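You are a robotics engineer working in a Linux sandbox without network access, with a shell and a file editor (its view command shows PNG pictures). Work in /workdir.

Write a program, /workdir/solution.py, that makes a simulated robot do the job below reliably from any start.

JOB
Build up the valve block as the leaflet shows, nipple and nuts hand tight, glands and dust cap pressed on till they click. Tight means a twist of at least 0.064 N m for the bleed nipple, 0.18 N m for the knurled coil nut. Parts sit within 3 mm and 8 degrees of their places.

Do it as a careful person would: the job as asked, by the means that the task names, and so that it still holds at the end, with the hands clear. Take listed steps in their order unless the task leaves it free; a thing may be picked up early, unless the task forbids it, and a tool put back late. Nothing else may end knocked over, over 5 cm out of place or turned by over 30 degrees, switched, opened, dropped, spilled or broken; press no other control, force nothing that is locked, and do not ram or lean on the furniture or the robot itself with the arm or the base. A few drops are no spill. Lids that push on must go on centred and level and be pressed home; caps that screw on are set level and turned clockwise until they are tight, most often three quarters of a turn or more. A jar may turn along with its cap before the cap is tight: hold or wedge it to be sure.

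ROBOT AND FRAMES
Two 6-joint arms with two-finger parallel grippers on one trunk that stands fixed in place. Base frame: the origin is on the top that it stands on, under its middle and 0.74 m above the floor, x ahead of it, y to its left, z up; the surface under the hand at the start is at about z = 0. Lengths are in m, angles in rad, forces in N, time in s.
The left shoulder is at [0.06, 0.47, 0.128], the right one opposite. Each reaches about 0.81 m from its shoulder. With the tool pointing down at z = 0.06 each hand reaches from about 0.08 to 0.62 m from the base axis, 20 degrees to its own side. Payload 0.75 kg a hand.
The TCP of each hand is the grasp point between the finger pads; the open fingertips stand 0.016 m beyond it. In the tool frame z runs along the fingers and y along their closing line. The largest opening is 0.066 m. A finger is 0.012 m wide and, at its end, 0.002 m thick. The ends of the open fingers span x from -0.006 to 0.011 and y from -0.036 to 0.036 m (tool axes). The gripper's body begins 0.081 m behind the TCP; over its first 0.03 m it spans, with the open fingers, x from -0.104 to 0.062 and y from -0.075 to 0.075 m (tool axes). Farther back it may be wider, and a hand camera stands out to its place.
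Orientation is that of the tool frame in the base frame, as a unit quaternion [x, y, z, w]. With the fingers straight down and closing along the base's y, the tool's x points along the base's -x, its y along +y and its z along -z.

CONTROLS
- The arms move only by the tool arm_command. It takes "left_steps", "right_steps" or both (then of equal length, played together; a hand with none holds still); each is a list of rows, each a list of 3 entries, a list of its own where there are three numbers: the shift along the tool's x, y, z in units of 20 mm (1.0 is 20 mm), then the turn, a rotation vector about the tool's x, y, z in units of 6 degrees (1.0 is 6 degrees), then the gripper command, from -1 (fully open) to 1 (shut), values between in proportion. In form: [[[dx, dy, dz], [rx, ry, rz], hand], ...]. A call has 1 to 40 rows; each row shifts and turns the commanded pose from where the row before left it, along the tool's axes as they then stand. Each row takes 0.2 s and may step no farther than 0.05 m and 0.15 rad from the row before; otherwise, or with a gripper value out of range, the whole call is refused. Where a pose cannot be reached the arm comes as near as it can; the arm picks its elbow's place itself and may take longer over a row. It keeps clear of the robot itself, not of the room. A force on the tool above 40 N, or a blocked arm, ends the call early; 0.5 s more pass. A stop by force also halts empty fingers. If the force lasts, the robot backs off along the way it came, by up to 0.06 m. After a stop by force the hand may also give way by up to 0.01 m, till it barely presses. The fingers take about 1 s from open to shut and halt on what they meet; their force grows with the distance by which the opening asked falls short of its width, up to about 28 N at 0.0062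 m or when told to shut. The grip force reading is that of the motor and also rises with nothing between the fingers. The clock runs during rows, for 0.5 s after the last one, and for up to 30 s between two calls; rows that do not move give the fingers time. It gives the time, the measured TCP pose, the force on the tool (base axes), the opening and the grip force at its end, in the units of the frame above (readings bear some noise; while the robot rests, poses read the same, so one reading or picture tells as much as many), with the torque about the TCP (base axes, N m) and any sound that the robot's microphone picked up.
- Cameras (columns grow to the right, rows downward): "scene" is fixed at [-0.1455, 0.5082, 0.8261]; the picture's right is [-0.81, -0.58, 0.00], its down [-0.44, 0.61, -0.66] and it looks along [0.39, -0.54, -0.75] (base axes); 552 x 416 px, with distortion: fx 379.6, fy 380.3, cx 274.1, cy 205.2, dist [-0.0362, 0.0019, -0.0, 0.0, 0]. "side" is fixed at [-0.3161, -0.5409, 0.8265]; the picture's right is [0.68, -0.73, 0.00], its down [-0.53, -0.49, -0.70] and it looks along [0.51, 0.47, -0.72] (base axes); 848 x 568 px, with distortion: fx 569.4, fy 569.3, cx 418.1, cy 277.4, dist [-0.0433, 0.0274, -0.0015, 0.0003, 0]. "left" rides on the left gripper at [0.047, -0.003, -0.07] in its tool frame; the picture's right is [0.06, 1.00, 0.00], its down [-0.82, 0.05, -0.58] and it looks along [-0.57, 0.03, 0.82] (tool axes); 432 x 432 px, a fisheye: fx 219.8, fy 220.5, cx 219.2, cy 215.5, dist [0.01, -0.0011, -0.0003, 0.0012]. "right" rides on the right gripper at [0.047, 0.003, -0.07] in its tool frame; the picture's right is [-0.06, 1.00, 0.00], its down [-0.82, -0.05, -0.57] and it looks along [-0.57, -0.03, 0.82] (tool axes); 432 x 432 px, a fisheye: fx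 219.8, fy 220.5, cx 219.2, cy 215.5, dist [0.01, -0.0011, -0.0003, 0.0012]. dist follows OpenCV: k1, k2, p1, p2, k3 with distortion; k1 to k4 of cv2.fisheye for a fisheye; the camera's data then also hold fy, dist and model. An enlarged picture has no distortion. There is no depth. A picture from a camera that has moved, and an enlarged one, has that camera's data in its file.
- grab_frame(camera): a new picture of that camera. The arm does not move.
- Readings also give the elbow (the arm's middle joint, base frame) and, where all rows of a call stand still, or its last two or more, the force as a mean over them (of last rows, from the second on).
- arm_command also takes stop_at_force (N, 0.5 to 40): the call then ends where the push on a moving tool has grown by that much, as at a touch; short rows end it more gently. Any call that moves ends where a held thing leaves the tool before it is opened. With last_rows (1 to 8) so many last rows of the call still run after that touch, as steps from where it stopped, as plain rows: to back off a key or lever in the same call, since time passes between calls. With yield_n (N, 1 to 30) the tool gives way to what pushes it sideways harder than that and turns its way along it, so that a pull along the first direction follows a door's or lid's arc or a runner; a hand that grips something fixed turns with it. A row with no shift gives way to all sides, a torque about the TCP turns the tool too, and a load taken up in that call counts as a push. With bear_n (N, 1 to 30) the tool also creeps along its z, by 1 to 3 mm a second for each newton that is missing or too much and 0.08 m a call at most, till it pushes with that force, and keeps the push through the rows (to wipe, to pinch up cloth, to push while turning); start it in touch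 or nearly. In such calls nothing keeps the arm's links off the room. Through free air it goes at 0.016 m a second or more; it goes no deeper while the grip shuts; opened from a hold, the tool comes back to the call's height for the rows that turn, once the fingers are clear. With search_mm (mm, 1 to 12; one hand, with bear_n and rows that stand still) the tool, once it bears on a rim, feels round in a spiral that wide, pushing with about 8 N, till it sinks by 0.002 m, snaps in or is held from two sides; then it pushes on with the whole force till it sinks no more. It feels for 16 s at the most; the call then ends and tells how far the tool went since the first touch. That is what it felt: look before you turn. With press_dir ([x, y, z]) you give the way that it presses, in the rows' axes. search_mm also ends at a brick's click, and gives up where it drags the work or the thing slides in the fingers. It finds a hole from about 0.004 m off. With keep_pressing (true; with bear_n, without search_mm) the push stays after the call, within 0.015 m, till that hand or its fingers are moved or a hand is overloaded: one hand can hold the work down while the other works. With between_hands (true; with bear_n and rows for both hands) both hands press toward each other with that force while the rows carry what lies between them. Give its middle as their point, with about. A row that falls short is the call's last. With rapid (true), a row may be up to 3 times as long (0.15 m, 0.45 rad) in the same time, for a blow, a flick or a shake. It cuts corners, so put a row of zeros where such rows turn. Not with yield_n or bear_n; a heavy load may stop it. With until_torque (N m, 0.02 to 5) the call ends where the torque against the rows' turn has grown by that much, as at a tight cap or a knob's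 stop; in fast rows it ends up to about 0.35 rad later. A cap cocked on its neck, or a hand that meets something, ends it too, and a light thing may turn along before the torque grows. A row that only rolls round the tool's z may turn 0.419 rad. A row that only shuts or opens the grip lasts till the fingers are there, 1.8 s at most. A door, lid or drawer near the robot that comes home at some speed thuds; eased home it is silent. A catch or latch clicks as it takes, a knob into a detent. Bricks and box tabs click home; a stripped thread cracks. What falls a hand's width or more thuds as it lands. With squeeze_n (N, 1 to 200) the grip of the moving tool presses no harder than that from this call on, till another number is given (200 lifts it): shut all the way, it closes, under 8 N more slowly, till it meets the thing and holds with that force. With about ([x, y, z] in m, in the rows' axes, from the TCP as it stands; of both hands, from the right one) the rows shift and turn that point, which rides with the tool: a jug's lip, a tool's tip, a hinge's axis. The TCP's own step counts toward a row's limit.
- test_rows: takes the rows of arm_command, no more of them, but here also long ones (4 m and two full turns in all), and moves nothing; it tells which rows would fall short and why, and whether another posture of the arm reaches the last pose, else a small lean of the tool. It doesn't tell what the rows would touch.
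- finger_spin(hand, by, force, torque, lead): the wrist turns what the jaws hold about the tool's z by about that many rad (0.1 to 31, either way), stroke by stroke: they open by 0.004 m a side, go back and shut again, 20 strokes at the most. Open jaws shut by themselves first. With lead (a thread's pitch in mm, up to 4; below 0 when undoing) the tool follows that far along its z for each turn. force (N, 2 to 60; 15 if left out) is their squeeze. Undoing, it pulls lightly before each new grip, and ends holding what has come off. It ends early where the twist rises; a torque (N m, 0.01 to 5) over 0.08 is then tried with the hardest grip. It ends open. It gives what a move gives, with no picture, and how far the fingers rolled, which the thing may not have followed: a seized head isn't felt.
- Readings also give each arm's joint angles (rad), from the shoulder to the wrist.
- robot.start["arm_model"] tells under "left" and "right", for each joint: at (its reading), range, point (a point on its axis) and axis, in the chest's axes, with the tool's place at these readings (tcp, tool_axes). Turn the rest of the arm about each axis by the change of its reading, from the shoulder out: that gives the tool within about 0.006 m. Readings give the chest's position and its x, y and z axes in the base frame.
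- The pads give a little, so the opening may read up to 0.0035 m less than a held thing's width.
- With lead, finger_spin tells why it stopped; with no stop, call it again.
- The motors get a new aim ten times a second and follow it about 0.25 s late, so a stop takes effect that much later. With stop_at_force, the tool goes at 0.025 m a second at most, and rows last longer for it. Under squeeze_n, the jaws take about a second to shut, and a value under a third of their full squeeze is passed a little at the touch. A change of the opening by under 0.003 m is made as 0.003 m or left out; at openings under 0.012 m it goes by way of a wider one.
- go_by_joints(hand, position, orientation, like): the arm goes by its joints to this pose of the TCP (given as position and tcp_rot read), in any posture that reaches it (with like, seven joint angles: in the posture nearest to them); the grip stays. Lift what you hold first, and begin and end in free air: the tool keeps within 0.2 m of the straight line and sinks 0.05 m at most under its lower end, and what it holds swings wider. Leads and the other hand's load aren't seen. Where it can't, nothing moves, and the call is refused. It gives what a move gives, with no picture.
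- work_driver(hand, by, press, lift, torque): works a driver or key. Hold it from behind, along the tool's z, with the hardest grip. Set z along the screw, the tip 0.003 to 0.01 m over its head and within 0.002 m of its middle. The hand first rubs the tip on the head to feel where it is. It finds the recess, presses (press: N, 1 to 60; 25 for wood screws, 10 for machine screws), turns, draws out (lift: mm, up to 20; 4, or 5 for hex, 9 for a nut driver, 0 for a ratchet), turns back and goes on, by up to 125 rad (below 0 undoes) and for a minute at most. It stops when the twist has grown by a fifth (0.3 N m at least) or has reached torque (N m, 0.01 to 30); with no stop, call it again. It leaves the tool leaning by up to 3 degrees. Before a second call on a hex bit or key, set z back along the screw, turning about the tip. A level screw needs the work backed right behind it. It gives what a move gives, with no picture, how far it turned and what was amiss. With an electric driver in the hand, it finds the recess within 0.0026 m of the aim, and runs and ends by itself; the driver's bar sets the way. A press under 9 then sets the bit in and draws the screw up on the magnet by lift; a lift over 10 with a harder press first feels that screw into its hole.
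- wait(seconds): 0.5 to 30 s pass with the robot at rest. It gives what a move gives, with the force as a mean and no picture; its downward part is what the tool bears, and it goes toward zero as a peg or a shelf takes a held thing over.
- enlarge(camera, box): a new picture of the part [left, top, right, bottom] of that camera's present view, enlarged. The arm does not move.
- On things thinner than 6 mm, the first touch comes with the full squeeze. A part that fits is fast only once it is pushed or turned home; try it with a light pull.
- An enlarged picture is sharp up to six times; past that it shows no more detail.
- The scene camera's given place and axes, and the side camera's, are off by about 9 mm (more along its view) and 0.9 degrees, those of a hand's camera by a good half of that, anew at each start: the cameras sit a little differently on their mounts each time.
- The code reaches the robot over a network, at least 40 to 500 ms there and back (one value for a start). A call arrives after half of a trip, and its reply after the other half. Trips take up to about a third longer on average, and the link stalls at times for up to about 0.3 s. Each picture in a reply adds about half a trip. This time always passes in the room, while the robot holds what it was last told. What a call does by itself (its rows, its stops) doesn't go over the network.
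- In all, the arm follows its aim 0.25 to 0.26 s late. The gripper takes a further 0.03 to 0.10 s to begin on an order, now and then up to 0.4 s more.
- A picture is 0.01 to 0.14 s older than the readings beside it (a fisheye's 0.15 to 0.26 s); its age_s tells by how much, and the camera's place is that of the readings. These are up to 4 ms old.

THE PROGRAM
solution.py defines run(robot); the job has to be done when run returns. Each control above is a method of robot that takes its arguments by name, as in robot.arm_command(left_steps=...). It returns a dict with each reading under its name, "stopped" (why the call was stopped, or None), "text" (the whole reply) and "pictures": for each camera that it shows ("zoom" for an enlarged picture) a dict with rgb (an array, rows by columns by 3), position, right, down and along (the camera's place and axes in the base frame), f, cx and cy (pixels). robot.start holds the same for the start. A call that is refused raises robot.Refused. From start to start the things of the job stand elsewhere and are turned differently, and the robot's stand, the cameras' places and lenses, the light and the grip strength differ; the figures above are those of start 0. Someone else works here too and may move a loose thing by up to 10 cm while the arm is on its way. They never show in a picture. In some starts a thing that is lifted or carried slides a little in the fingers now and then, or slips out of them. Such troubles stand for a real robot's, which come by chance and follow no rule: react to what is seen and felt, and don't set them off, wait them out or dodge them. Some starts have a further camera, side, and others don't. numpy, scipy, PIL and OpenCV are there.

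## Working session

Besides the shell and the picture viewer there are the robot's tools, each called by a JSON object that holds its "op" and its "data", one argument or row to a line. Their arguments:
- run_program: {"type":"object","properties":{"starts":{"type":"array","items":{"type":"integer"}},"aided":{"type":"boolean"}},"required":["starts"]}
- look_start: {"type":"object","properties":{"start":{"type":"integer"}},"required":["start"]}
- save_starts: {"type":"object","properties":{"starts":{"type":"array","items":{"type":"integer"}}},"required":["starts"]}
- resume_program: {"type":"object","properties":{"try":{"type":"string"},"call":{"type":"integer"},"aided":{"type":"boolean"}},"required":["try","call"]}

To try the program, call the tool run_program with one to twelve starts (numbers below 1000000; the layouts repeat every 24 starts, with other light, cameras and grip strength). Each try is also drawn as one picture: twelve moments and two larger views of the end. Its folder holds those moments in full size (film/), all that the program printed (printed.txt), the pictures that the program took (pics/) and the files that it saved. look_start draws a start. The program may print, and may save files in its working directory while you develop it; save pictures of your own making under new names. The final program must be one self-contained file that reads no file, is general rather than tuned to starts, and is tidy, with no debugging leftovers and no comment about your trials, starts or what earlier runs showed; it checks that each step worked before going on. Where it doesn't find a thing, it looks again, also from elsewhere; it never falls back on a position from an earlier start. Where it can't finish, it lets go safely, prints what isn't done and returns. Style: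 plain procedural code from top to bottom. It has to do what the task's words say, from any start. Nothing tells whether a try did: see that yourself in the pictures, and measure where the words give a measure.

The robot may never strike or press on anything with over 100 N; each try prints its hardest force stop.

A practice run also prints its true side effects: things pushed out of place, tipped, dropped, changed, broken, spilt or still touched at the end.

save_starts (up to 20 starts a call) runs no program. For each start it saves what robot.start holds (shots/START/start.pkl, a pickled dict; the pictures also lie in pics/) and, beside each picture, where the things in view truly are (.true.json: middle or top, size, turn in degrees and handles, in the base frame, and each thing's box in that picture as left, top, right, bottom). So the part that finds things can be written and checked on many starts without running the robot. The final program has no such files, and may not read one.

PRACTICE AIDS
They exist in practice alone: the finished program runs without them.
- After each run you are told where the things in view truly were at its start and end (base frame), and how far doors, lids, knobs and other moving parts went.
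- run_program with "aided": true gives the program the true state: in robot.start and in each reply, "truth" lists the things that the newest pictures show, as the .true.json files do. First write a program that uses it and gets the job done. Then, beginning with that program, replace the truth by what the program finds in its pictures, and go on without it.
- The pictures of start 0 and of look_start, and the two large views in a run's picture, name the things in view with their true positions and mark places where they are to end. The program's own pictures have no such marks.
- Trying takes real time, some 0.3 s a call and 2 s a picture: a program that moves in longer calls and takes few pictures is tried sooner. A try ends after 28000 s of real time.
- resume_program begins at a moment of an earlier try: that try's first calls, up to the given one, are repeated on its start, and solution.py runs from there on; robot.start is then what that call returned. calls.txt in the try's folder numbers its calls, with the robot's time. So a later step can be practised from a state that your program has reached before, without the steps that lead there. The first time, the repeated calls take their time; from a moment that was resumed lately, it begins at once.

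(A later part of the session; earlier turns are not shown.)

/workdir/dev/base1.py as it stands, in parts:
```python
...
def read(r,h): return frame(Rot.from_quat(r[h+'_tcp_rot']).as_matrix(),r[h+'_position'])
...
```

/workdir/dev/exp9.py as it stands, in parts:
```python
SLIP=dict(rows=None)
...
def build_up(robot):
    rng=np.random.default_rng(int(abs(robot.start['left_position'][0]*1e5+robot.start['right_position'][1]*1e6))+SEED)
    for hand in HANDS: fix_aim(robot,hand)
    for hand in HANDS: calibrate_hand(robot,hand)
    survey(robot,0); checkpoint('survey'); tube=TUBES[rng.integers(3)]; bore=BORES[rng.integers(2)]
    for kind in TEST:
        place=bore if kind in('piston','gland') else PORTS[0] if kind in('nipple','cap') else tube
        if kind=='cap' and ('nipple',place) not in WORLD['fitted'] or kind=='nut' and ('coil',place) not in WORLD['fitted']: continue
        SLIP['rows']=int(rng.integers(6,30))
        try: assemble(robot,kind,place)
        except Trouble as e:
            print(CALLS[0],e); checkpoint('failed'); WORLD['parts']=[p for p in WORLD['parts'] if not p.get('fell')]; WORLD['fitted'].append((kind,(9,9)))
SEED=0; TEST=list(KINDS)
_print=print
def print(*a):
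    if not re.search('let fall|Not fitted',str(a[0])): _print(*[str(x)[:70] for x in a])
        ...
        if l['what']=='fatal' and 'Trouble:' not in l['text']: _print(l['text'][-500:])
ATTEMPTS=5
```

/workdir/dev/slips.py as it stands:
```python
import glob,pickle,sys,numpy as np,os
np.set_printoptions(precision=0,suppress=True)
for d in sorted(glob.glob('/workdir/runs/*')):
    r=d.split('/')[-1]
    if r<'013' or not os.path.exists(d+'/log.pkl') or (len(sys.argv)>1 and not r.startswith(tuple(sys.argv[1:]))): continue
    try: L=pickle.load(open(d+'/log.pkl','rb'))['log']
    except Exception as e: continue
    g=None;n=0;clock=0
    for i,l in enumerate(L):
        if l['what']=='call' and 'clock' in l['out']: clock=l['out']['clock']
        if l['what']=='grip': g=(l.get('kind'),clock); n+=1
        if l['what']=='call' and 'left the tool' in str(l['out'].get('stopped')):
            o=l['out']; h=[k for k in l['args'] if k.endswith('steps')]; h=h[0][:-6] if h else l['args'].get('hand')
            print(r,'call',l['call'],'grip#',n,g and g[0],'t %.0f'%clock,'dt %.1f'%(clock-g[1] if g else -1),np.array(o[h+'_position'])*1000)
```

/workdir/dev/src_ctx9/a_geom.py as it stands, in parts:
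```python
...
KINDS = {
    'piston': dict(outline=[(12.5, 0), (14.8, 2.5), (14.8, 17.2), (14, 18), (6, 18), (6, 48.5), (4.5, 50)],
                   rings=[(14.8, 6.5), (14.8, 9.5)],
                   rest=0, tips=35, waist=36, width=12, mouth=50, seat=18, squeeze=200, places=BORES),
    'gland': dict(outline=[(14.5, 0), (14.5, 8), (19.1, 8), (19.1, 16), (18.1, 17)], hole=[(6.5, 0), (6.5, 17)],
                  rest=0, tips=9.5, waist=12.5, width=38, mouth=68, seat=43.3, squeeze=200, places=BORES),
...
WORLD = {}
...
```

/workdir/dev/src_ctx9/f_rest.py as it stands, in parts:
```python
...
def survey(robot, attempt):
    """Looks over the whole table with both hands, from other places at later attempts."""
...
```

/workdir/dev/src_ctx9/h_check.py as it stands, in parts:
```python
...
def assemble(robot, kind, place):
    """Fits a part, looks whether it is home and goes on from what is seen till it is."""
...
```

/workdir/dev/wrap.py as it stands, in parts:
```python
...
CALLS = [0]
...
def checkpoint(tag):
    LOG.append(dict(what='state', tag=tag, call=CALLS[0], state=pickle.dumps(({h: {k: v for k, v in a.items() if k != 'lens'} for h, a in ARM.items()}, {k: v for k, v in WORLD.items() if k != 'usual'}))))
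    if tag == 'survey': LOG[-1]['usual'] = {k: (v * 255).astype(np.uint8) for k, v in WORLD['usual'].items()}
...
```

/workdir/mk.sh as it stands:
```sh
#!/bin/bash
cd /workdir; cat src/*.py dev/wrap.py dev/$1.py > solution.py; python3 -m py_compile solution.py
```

{"op": "run_program", "data": {
  "starts": [120,121,124,126,130,131,132,133],
  "aided": true
}}

```text
start 120: the program ran to its end; ended at 1733 s after 1007 calls; force stops 0; side effects: none; picture: runs/022_start120/film.png
truly, at the start (base frame, m): piston middle [0.083, 0.174, 0.025], turned -103.0 degrees; piston middle [0.069, 0.245, 0.025], turned -79.0 degrees; valve plunger middle [0.283, 0.318, 0.035], turned -111.0 degrees; coil seal middle [0.295, -0.215, 0.033], turned -83.0 degrees; solenoid coil middle [0.255, -0.061, 0.02], turned -88.0 degrees; valve plunger middle [0.269, 0.281, 0.035], turned -111.0 degrees; coil seal middle [0.302, -0.27, 0.033], turned -83.0 degrees; solenoid coil middle [0.199, -0.264, 0.02], turned -93.0 degrees; valve plunger middle [0.254, 0.243, 0.035], turned -111.0 degrees; coil seal middle [0.308, -0.326, 0.033], turned -83.0 degrees; solenoid coil middle [0.14, -0.347, 0.02], turned -58.0 degrees; piston gland middle [0.115, 0.108, 0.009], turned -82.0 degrees; piston gland middle [0.141, 0.284, 0.009], turned -67.0 degrees; bleed nipple middle [0.24, 0.206, 0.037], turned -111.0 degrees; dust cap middle [0.076, 0.287, 0.008], turned -119.0 degrees; knurled coil nut middle [0.128, -0.256, 0.011], turned -117.0 degrees
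truly, at the end (base frame, m): piston middle [0.15, 0.041, 0.043], turned -43.0 degrees; piston middle [0.15, -0.013, 0.043], turned -19.0 degrees; valve plunger middle [0.2, -0.073, 0.089], turned -32.0 degrees; coil seal middle [0.2, -0.072, 0.052], turned -86.0 degrees; solenoid coil middle [0.205, -0.073, 0.075], turned -89.0 degrees; valve plunger middle [0.2, -0.015, 0.089], turned -126.0 degrees; coil seal middle [0.2, -0.015, 0.052], turned -23.0 degrees; solenoid coil middle [0.205, 0.044, 0.075], turned -90.0 degrees; valve plunger middle [0.2, 0.043, 0.089], turned -130.0 degrees; coil seal middle [0.2, 0.043, 0.052], turned -23.0 degrees; solenoid coil middle [0.205, -0.015, 0.075], turned -91.0 degrees; piston gland middle [0.15, -0.013, 0.052], turned -66.0 degrees; piston gland middle [0.15, 0.041, 0.052], turned -156.0 degrees; bleed nipple middle [0.15, -0.071, 0.057], turned -119.0 degrees; dust cap middle [0.15, -0.071, 0.07], turned -93.0 degrees; knurled coil nut middle [0.2, 0.043, 0.106], turned 85.0 degrees
All parts are fitted.

start 121: the program ran to its end; ended at 1868 s after 984 calls; force stops 0; side effects: none; picture: runs/022_start121/film.png
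truly, at the start (base frame, m): piston middle [0.086, 0.133, 0.025], turned -62.0 degrees; piston middle [0.025, 0.112, 0.025], turned -126.0 degrees; valve plunger middle [0.265, 0.19, 0.035], turned -60.0 degrees; coil seal middle [0.212, -0.266, 0.033], turned -89.0 degrees; solenoid coil middle [0.043, -0.089, 0.02], turned -124.0 degrees; valve plunger middle [0.285, 0.155, 0.035], turned -60.0 degrees; coil seal middle [0.213, -0.322, 0.033], turned -89.0 degrees; solenoid coil middle [0.194, -0.172, 0.02], turned -126.0 degrees; valve plunger middle [0.305, 0.121, 0.035], turned -60.0 degrees; coil seal middle [0.214, -0.378, 0.033], turned -89.0 degrees; solenoid coil middle [0.124, -0.261, 0.02], turned -92.0 degrees; piston gland middle [0.174, 0.179, 0.009], turned -71.0 degrees; piston gland middle [0.076, 0.195, 0.009], turned -86.0 degrees; bleed nipple middle [0.325, 0.086, 0.037], turned -60.0 degrees; dust cap middle [0.012, 0.22, 0.008], turned -72.0 degrees; knurled coil nut middle [0.131, -0.16, 0.011], turned -96.0 degrees
truly, at the end (base frame, m): piston middle [0.15, 0.041, 0.043], turned -63.0 degrees; piston middle [0.15, -0.013, 0.043], turned -156.0 degrees; valve plunger middle [0.2, -0.073, 0.089], turned -64.0 degrees; coil seal middle [0.2, 0.043, 0.052], turned -167.0 degrees; solenoid coil middle [0.205, -0.074, 0.075], turned -91.0 degrees; valve plunger middle [0.2, -0.015, 0.089], turned -76.0 degrees; coil seal middle [0.2, -0.014, 0.052], turned -122.0 degrees; solenoid coil middle [0.206, -0.015, 0.075], turned -91.0 degrees; valve plunger middle [0.2, 0.043, 0.089], turned -76.0 degrees; solenoid coil middle [0.205, 0.043, 0.075], turned -90.0 degrees; piston gland middle [0.15, -0.013, 0.052], turned -99.0 degrees; piston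 gland middle [0.15, 0.041, 0.052], turned -70.0 degrees; bleed nipple middle [0.15, -0.071, 0.057], turned -106.0 degrees; dust cap middle [0.15, -0.071, 0.07], turned -10.0 degrees; knurled coil nut middle [0.2, -0.015, 0.106], turned 102.0 degrees; knurled coil nut middle [0.2, 0.043, 0.106], turned 97.0 degrees
All parts are fitted.

start 124: the program ran to its end; ended at 1845 s after 1047 calls; force stops 0; side effects: none; picture: runs/022_start124/film.png
truly, at the start (base frame, m): piston middle [0.107, 0.044, 0.025], turned -113.0 degrees; piston middle [-0.016, 0.126, 0.025], turned -119.0 degrees; valve plunger middle [0.219, 0.199, 0.035], turned -76.0 degrees; coil seal middle [0.296, -0.161, 0.033], turned -93.0 degrees; solenoid coil middle [0.163, -0.198, 0.02], turned -114.0 degrees; valve plunger middle [0.229, 0.16, 0.035], turned -76.0 degrees; coil seal middle [0.293, -0.216, 0.033], turned -93.0 degrees; solenoid coil middle [0.148, -0.265, 0.02], turned -85.0 degrees; valve plunger middle [0.238, 0.121, 0.035], turned -76.0 degrees; coil seal middle [0.29, -0.272, 0.033], turned -93.0 degrees; solenoid coil middle [0.172, -0.336, 0.02], turned -102.0 degrees; piston gland middle [0.069, 0.172, 0.009], turned -87.0 degrees; piston gland middle [0.077, 0.239, 0.009], turned -88.0 degrees; bleed nipple middle [0.248, 0.082, 0.037], turned -76.0 degrees; dust cap middle [0.023, 0.232, 0.008], turned -80.0 degrees; knurled coil nut middle [0.092, -0.248, 0.011], turned -85.0 degrees
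truly, at the end (base frame, m): piston middle [0.15, -0.013, 0.043], turned -114.0 degrees; piston middle [0.15, 0.041, 0.043], turned -75.0 degrees; valve plunger middle [0.2, -0.015, 0.089], turned -84.0 degrees; coil seal middle [0.2, 0.043, 0.052], turned -122.0 degrees; solenoid coil middle [0.205, 0.043, 0.075], turned -92.0 degrees; valve plunger middle [0.2, 0.043, 0.089], turned -86.0 degrees; coil seal middle [0.2, -0.015, 0.052], turned -166.0 degrees; solenoid coil middle [0.204, -0.014, 0.075], turned -85.0 degrees; valve plunger middle [0.2, -0.073, 0.089], turned -89.0 degrees; coil seal middle [0.2, -0.073, 0.052], turned -62.0 degrees; solenoid coil middle [0.205, -0.073, 0.075], turned -90.0 degrees; piston gland middle [0.15, 0.041, 0.052], turned -102.0 degrees; piston gland middle [0.15, -0.013, 0.052], turned -119.0 degrees; bleed nipple middle [0.15, -0.071, 0.057], turned -135.0 degrees; dust cap middle [0.15, -0.071, 0.07], turned -30.0 degrees; knurled coil nut middle [0.2, 0.043, 0.106], turned 112.0 degrees
All parts are fitted.

start 126: the program ran to its end; ended at 1635 s after 947 calls; force stops 0; side effects: none; picture: runs/022_start126/film.png
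truly, at the start (base frame, m): piston middle [-0.002, 0.152, 0.025], turned -97.0 degrees; piston middle [0.065, 0.208, 0.025], turned -110.0 degrees; valve plunger middle [0.325, 0.195, 0.035], turned -89.0 degrees; coil seal middle [0.336, -0.148, 0.033], turned -98.0 degrees; solenoid coil middle [0.116, -0.145, 0.02], turned -126.0 degrees; valve plunger middle [0.325, 0.155, 0.035], turned -89.0 degrees; coil seal middle [0.327, -0.203, 0.033], turned -98.0 degrees; solenoid coil middle [0.204, -0.202, 0.02], turned -99.0 degrees; valve plunger middle [0.326, 0.115, 0.035], turned -89.0 degrees; coil seal middle [0.319, -0.259, 0.033], turned -98.0 degrees; solenoid coil middle [0.196, -0.28, 0.02], turned -89.0 degrees; piston gland middle [0.24, 0.137, 0.009], turned -56.0 degrees; piston gland middle [0.15, 0.163, 0.009], turned -60.0 degrees; bleed nipple middle [0.327, 0.075, 0.037], turned -89.0 degrees; dust cap middle [-0.003, 0.295, 0.008], turned -85.0 degrees; knurled coil nut middle [0.06, -0.06, 0.011], turned -75.0 degrees
truly, at the end (base frame, m): piston middle [0.15, -0.013, 0.043], turned -82.0 degrees; piston middle [0.15, 0.041, 0.043], turned -35.0 degrees; valve plunger middle [0.2, -0.015, 0.089], turned -102.0 degrees; coil seal middle [0.2, 0.043, 0.052], turned -119.0 degrees; solenoid coil middle [0.204, -0.073, 0.075], turned -91.0 degrees; valve plunger middle [0.2, -0.073, 0.089], turned -118.0 degrees; coil seal middle [0.2, -0.015, 0.052], turned -162.0 degrees; solenoid coil middle [0.206, -0.015, 0.075], turned -91.0 degrees; valve plunger middle [0.2, 0.043, 0.089], turned -105.0 degrees; coil seal middle [0.2, -0.073, 0.052], turned -62.0 degrees; solenoid coil middle [0.206, 0.043, 0.075], turned -90.0 degrees; piston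 gland middle [0.15, -0.013, 0.052], turned -42.0 degrees; piston gland middle [0.15, 0.041, 0.052], turned -75.0 degrees; bleed nipple middle [0.15, -0.071, 0.057], turned -180.0 degrees; dust cap middle [0.15, -0.071, 0.07], turned 3.0 degrees; knurled coil nut middle [0.2, -0.073, 0.106], turned 123.0 degrees
All parts are fitted.

start 130: the program ran to its end; ended at 1934 s after 1037 calls; force stops 0; side effects: none; picture: runs/022_start130/film.png
truly, at the start (base frame, m): piston middle [0.105, 0.088, 0.025], turned -104.0 degrees; piston middle [0.017, 0.161, 0.025], turned -86.0 degrees; valve plunger middle [0.247, 0.283, 0.035], turned -103.0 degrees; coil seal middle [0.382, -0.219, 0.033], turned -123.0 degrees; solenoid coil middle [0.249, -0.099, 0.02], turned -94.0 degrees; valve plunger middle [0.238, 0.244, 0.035], turned -103.0 degrees; coil seal middle [0.352, -0.266, 0.033], turned -123.0 degrees; solenoid coil middle [0.192, -0.279, 0.02], turned -97.0 degrees; valve plunger middle [0.229, 0.205, 0.035], turned -103.0 degrees; coil seal middle [0.321, -0.313, 0.033], turned -123.0 degrees; solenoid coil middle [0.116, -0.231, 0.02], turned -75.0 degrees; piston gland middle [0.086, 0.189, 0.009], turned -73.0 degrees; piston gland middle [0.115, 0.273, 0.009], turned -87.0 degrees; bleed nipple middle [0.219, 0.166, 0.037], turned -103.0 degrees; dust cap middle [0.16, 0.205, 0.008], turned -97.0 degrees; knurled coil nut middle [0.048, -0.083, 0.011], turned -94.0 degrees
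truly, at the end (base frame, m): piston middle [0.15, -0.013, 0.043], turned -73.0 degrees; piston middle [0.15, 0.041, 0.043], turned -11.0 degrees; valve plunger middle [0.2, -0.073, 0.089], turned -132.0 degrees; coil seal middle [0.2, -0.073, 0.052], turned -91.0 degrees; solenoid coil middle [0.205, -0.072, 0.075], turned -89.0 degrees; valve plunger middle [0.2, -0.015, 0.089], turned -118.0 degrees; coil seal middle [0.2, 0.043, 0.052], turned -124.0 degrees; solenoid coil middle [0.204, 0.042, 0.075], turned -91.0 degrees; valve plunger middle [0.2, 0.043, 0.089], turned -95.0 degrees; coil seal middle [0.2, -0.015, 0.052], turned -109.0 degrees; solenoid coil middle [0.205, -0.016, 0.075], turned -91.0 degrees; piston gland middle [0.15, -0.013, 0.052], turned -43.0 degrees; piston gland middle [0.15, 0.041, 0.052], turned -102.0 degrees; bleed nipple middle [0.15, -0.071, 0.057], turned -120.0 degrees; dust cap middle [0.15, -0.071, 0.07], turned -77.0 degrees; knurled coil nut middle [0.2, -0.073, 0.106], turned 100.0 degrees
All parts are fitted.

start 131: the program ran to its end; ended at 1925 s after 1028 calls; force stops 0; side effects: none; picture: runs/022_start131/film.png
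truly, at the start (base frame, m): piston middle [0.081, 0.168, 0.025], turned -105.0 degrees; piston middle [0.06, 0.108, 0.025], turned -105.0 degrees; valve plunger middle [0.334, 0.221, 0.035], turned -93.0 degrees; coil seal middle [0.339, -0.165, 0.033], turned -95.0 degrees; solenoid coil middle [0.049, -0.103, 0.02], turned -133.0 degrees; valve plunger middle [0.332, 0.181, 0.035], turned -93.0 degrees; coil seal middle [0.334, -0.221, 0.033], turned -95.0 degrees; solenoid coil middle [0.14, -0.215, 0.02], turned -116.0 degrees; valve plunger middle [0.33, 0.141, 0.035], turned -93.0 degrees; coil seal middle [0.328, -0.276, 0.033], turned -95.0 degrees; solenoid coil middle [0.181, -0.343, 0.02], turned -80.0 degrees; piston gland middle [0.078, 0.042, 0.009], turned -102.0 degrees; piston gland middle [0.047, 0.233, 0.009], turned -53.0 degrees; bleed nipple middle [0.328, 0.101, 0.037], turned -93.0 degrees; dust cap middle [0.159, 0.315, 0.008], turned -78.0 degrees; knurled coil nut middle [0.051, -0.201, 0.011], turned -109.0 degrees
truly, at the end (base frame, m): piston middle [0.15, 0.041, 0.043], turned -92.0 degrees; piston middle [0.15, -0.013, 0.043], turned -165.0 degrees; valve plunger middle [0.2, -0.073, 0.089], turned -126.0 degrees; coil seal middle [0.2, 0.043, 0.052], turned -112.0 degrees; solenoid coil middle [0.205, -0.073, 0.075], turned -91.0 degrees; valve plunger middle [0.2, -0.015, 0.089], turned -110.0 degrees; coil seal middle [0.2, -0.015, 0.052], turned -158.0 degrees; solenoid coil middle [0.205, 0.044, 0.075], turned -91.0 degrees; valve plunger middle [0.2, 0.043, 0.089], turned -109.0 degrees; coil seal middle [0.2, -0.073, 0.052], turned -84.0 degrees; solenoid coil middle [0.205, -0.015, 0.075], turned -90.0 degrees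; piston gland middle [0.15, -0.013, 0.052], turned -44.0 degrees; piston gland middle [0.15, 0.041, 0.052], turned -36.0 degrees; bleed nipple middle [0.15, -0.071, 0.057], turned -180.0 degrees; dust cap middle [0.15, -0.071, 0.07], turned -66.0 degrees; knurled coil nut middle [0.2, -0.015, 0.106], turned 68.0 degrees
All parts are fitted.

start 132: the program ran to its end; ended at 1771 s after 988 calls; force stops 0; side effects: none; picture: runs/022_start132/film.png
truly, at the start (base frame, m): piston middle [0.279, -0.09, 0.025], turned 119.0 degrees; piston middle [0.248, -0.237, 0.025], turned 85.0 degrees; valve plunger middle [0.017, -0.278, 0.035], turned 103.0 degrees; coil seal middle [-0.003, 0.202, 0.033], turned 95.0 degrees; solenoid coil middle [0.109, 0.184, 0.02], turned 65.0 degrees; valve plunger middle [0.009, -0.239, 0.035], turned 103.0 degrees; coil seal middle [-0.008, 0.258, 0.033], turned 95.0 degrees; solenoid coil middle [0.192, 0.164, 0.02], turned 66.0 degrees; valve plunger middle [0.0, -0.2, 0.035], turned 103.0 degrees; coil seal middle [-0.013, 0.313, 0.033], turned 95.0 degrees; solenoid coil middle [0.16, 0.351, 0.02], turned 68.0 degrees; piston gland middle [0.195, -0.178, 0.009], turned 116.0 degrees; piston gland middle [0.112, -0.219, 0.009], turned 65.0 degrees; bleed nipple middle [-0.009, -0.161, 0.037], turned 103.0 degrees; dust cap middle [0.117, -0.34, 0.008], turned 69.0 degrees; knurled coil nut middle [0.319, 0.157, 0.011], turned 118.0 degrees
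truly, at the end (base frame, m): piston middle [0.15, -0.041, 0.043], turned 136.0 degrees; piston middle [0.15, 0.013, 0.043], turned 101.0 degrees; valve plunger middle [0.1, 0.073, 0.089], turned 86.0 degrees; coil seal middle [0.1, -0.043, 0.052], turned 63.0 degrees; solenoid coil middle [0.095, 0.074, 0.075], turned 89.0 degrees; valve plunger middle [0.1, 0.015, 0.089], turned 86.0 degrees; coil seal middle [0.1, 0.015, 0.052], turned -163.0 degrees; solenoid coil middle [0.095, 0.015, 0.075], turned 92.0 degrees; valve plunger middle [0.1, -0.043, 0.089], turned 87.0 degrees; coil seal middle [0.1, 0.073, 0.052], turned 153.0 degrees; solenoid coil middle [0.095, -0.043, 0.075], turned 95.0 degrees; piston gland middle [0.15, 0.013, 0.052], turned 101.0 degrees; piston gland middle [0.15, -0.041, 0.052], turned 51.0 degrees; bleed nipple middle [0.15, 0.071, 0.057], turned 60.0 degrees; dust cap middle [0.15, 0.071, 0.07], turned 17.0 degrees; knurled coil nut middle [0.1, -0.043, 0.106], turned -91.0 degrees
All parts are fitted.

start 133: the program ran to its end; ended at 2041 s after 1000 calls; force stops 1, the hardest at 40 N; side effects: none; picture: runs/022_start133/film.png
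truly, at the start (base frame, m): piston middle [0.027, 0.108, 0.025], turned -88.0 degrees; piston middle [-0.019, 0.238, 0.025], turned -66.0 degrees; valve plunger middle [0.322, 0.226, 0.035], turned -90.0 degrees; coil seal middle [0.274, -0.165, 0.033], turned -66.0 degrees; solenoid coil middle [0.032, -0.108, 0.02], turned -77.0 degrees; valve plunger middle [0.323, 0.186, 0.035], turned -90.0 degrees; coil seal middle [0.296, -0.216, 0.033], turned -66.0 degrees; solenoid coil middle [0.105, -0.276, 0.02], turned -93.0 degrees; valve plunger middle [0.323, 0.146, 0.035], turned -90.0 degrees; coil seal middle [0.319, -0.268, 0.033], turned -66.0 degrees; solenoid coil middle [0.19, -0.344, 0.02], turned -55.0 degrees; piston gland middle [0.206, 0.151, 0.009], turned -89.0 degrees; piston gland middle [0.122, 0.216, 0.009], turned -121.0 degrees; bleed nipple middle [0.323, 0.106, 0.037], turned -90.0 degrees; dust cap middle [0.155, 0.289, 0.008], turned -61.0 degrees; knurled coil nut middle [0.064, -0.193, 0.011], turned -64.0 degrees
truly, at the end (base frame, m): piston middle [0.15, -0.013, 0.043], turned -28.0 degrees; piston middle [0.15, 0.041, 0.043], turned -6.0 degrees; valve plunger middle [0.2, -0.073, 0.089], turned -119.0 degrees; coil seal middle [0.2, -0.015, 0.052], turned -81.0 degrees; solenoid coil middle [0.205, -0.072, 0.075], turned -92.0 degrees; valve plunger middle [0.2, -0.015, 0.089], turned -103.0 degrees; coil seal middle [0.2, 0.043, 0.052], turned 9.0 degrees; solenoid coil middle [0.206, 0.043, 0.075], turned -90.0 degrees; valve plunger middle [0.2, 0.043, 0.089], turned -104.0 degrees; coil seal middle [0.2, -0.073, 0.052], turned -36.0 degrees; solenoid coil middle [0.205, -0.014, 0.075], turned -90.0 degrees; piston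 gland middle [0.15, -0.013, 0.052], turned -73.0 degrees; piston gland middle [0.15, 0.041, 0.052], turned -150.0 degrees; bleed nipple middle [0.15, -0.071, 0.057], turned -180.0 degrees; dust cap middle [0.15, -0.071, 0.07], turned -29.0 degrees; knurled coil nut middle [0.2, -0.015, 0.106], turned 132.0 degrees
nut: stopped in row 2 (right hand): the force on the tool passed its limit at 40 N (the readings are from after the stop); the commanded pose is now the measured one
All parts are fitted.
```

```bash
cd /workdir/dev; python3 show.py 022_start133 n | grep -E "passed its limit" | cut -c1-60 | head -2; python3 slips.py 022; cat stat.py | head -30
```

```text
686 arm_command stops so far: 1, the hardest at 40 N | stopp
686 trouble kind=nut why=stopped in row 2 (right hand): the 
from show import *
def lines(run):
    D=pickle.load(open(f'/workdir/runs/{run}/log.pkl','rb')); line=''; out=[]; tw=None
    for l in D['log']:
        w=l['what']
        if w=='plan': plan='%s l%+.2f c%.1f %s'%(l['hand'][0],l['lean'] if 'lean' in l else l['take'][2,0],l['cost'],'MOVE ' if 'spot' in l else '')
        elif w=='look': line+='[%d %s look%.2f d%.0f '%(l['call'],l['kind'],l['share'],np.linalg.norm(l['pose'][:2,3]-l['foot'][:2])*1000)
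        elif w=='down': dn=l['miss']*1000
        elif w=='grip': line+=plan+'dn%.0f/%+.0f w%.0f '%(np.hypot(*dn[:2]),dn[2],l['width']*1000)
        elif w=='held': c=l['change']; line+='| h%.2f(%.0f,%.0f,%.0f) '%(l['share'],c[0,3]*1000,c[2,3]*1000,np.degrees(rotvec(c[:3,:3]))[1])
        elif w=='aim' and l['tries']>7: line+='a! '
        elif w=='enter': g=l['gap']*1000; line+='e%.1f/%+.0f '%(np.hypot(*g[:2]),g[2]) if g[2]<1.5 else ''
        elif w=='pull': line+='pull%+.1f '%((l['z']-l['low'])*1000)
        elif w=='twist': tw=l
        elif w=='trouble': line+='TROUBLE@%d %s '%(l['call'],re.sub(r'stopped in row|\(.*?\)','',l['why'])[:32])
        elif w=='seen':
            if tw: line+='turned %.1f tw %.2f '%(tw['turned'],tw['twist']); tw=None
            line+='SEEN(m%.2f c%.1f dz%+.0f%s) '%(l['match'],l['colour'],l['local'][2,3]*1000-KINDS[l['kind']]['seat'],' y%+.0f'%np.degrees(yaw_of(l['local'])) if l['kind']=='coil' else '')
        elif w=='found': line+='SURVEY%d '%len(l['parts'])
        elif w=='call' and 'heard' in l['out']['text']: line+=re.search(r'heard: (.*)',l['out']['text']).group(1)+' '
        elif w=='state' and l['tag']!='trouble': out.append('%4d %s %s'%(l['call'],l['tag'],line)); line=''
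    return out+[line]
if __name__=='__main__':
    pat=sys.argv[1]
    for r in sys.argv[2:]:
        for x in lines(r):
            if re.search(pat,x): print(r[9:],x)
```

```bash
cd /workdir/dev; python3 show.py 022_start133 v 672 692 | cut -c1-170; python3 stat.py 'TROUBLE|SURVEY.*SURVEY|\|.*\|.*\||a!|MOVE' 022_start{120,121,124,126,130,131,132,133} | cut -c1-330
```

```text
672 1351 arm [8] [ -10.6 -263.4   49. ] [0.3 0.9 3.8] -0.04 37.8 0 
673 there kind=nut shift=[1.  1.1] bare=0.04
674 1354 arm [7] [ -10.8 -264.1   22.9] [0.  0.6 3.6] -0.03 37.8 0 
674 down miss=[0.3 0.2 0.5]
675 1356 arm [1, 200] [ -10.8 -264.3   22.7] [0.3 0.6 4.8] -0.02 24.4 34 
675 grip kind=nut width=24.4 held=[ 2.9  0.  19.7]
676 1358 arm [7] [ -10.4 -263.5   55.3] [-1.3  0.2 -6.1] 0.07 24.4 33 
677 1364 arm [27] [195.3  50.9 147.6] [1.3 4.3 3.4] 0.03 24.4 33 
678 held kind=nut share=0.71 change=[-0.1  1.1  1.4 -0.1 -0.3 -0. ]
679 block share=0.70 change=[-0.2  0.1  0.4 -0.1 -0.  -0. ]
680 1369 arm [13] [195.7  53.8 138.1] [ 1.6  7.6 -0.7] 0.02 24.4 33 
681 1373 arm [13] [194.6  52.7 137.3] [ 3.5 13.6  2.8] -0.02 24.4 33 
681 aim tries=1 missing=[-0.2  0.4]
682 1375 arm [6] [193.6  52.5 132.8] [-1.3 -6.4 -0.7] -0.02 24.4 33 
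682 enter gap=[-0.8 -0.1 10.1] F=[-1.3 -6.4 -0.7]
683 1378 arm [13] [193.7  53.2 130.2] [-0.3  0.6  1. ] 0.01 24.4 33 
684 1382 arm [13] [194.1  52.6 127.8] [2.  8.5 3.1] -0.03 24.4 33 
684 aim tries=2 missing=[0.3 0.5]
685 1384 arm [5] [193.8  51.8 126.1] [-2.2 -7.3 -1.3] 0.00 24.4 33 
685 enter gap=[-0.6 -1.1  3.5] F=[-2.2 -7.3 -1.3]
686 1385 arm [2] [195.3  52.4 124.3] [1.9 6.  1.8] 0.02 24.4 33 stops so far: 1, the hardest at 40 N | stopped in row 2 (right hand): the force on the tool passed its lim
686 trouble kind=nut why=stopped in row 2 (right hand): the force on the tool passed its limit at 40 N (the readings are from after the stop); the commanded pose is now t
687 1387 arm [5] [195.3  52.1 141.7] [-2.8 -9.7 -3. ] 0.06 24.4 33 stops so far: 1, the hardest at 40 N
688 1388 arm [2] [194.5  51.9 142.4] [ -3.1 -13.5  -3.3] 0.01 24.4 33 stops so far: 1, the hardest at 40 N
689 1390 go_  [194.3  51.8 142. ] [ 2.7 12.2  2.1] -0.01 24.4 33 stops so far: 1, the hardest at 40 N
690 held kind=nut share=0.76 change=[-0.   0.   0.  -0.4  0.  -0. ]
691 block share=0.64 change=[ 0.3 -0.   0.4 -0.  -0.  -0. ]
692 1394 arm [13] [194.5  51.6 139.2] [ 2.5 13.7  3.2] -0.02 24.4 33 stops so far: 1, the hardest at 40 N
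130  400 plunger [365 plunger look0.74 d1 l l+0.00 c0.1 dn2/-1 w9 | h0.57(0,-0,1) a! e0.5/-2 e0.7/-5 SEEN(m1.20 c1.0 dz-0) 
130  611 coil [573 coil look0.81 d1 r l+0.00 c0.5 dn1/-1 w37 | h0.67(-1,1,0) a! e1.1/-5 SEEN(m1.24 c1.0 dz+0 y+0) 
131  516 plunger [482 plunger look0.89 d1 l l-0.12 c0.5 dn1/-0 w9 | h0.60(-0,-0,-0) a! e0.5/-1 e0.3/-5 SEEN(m1.13 c1.0 dz-0) 
133  780 nut [669 nut look0.99 d3 r l+0.00 c0.4 dn0/+0 w24 | h0.71(-0,1,-0) TROUBLE@686  2 : the force on the tool passe | h0.76(-0,0,0) e1.1/+1 e1.1/+1 pull+0.1 SEEN(m1.25 c1.0 dz+6) turned 22.2 tw 0.39 SEEN(m1.19 c1.0 dz-1) 
```

```bash
cd /workdir; python3 - <<'E'
s=open('dev/exp9.py').read()
a=s.index("    survey(robot,0)"); b=s.index("_print=print")
s=s[:a]+'''    survey(robot,0); checkpoint('survey')
    for kind,place,drop in TEST:
        if kind=='gland' and ('piston',place) not in WORLD['fitted'] or kind=='cap' and ('nipple',place) not in WORLD['fitted'] or kind=='nut' and ('coil',place) not in WORLD['fitted']: continue
        SLIP['rows']=int(rng.integers(7,24)) if drop else None
        try: assemble(robot,kind,place)
        except Trouble as e:
            print('%d %s'%(CALLS[0],e)); checkpoint('failed'); WORLD['parts']=[p for p in WORLD['parts'] if not p.get('fell')]; WORLD['fitted'].append((kind,(9,9)))
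SEED=1; TEST=[(k,p,k!='seal') for k in ('piston','gland','seal','coil','nut') for p in KINDS[k]['places'][:2]]
_home=is_home
def is_home(kind,seen,slack): return kind=='nut' or _home(kind,seen,slack)
'''+s[b:]
s=s.replace("ATTEMPTS=5","ATTEMPTS=6")
open('dev/exp10.py','w').write(s)
E
./mk.sh exp10
```

```text
(no output)
```

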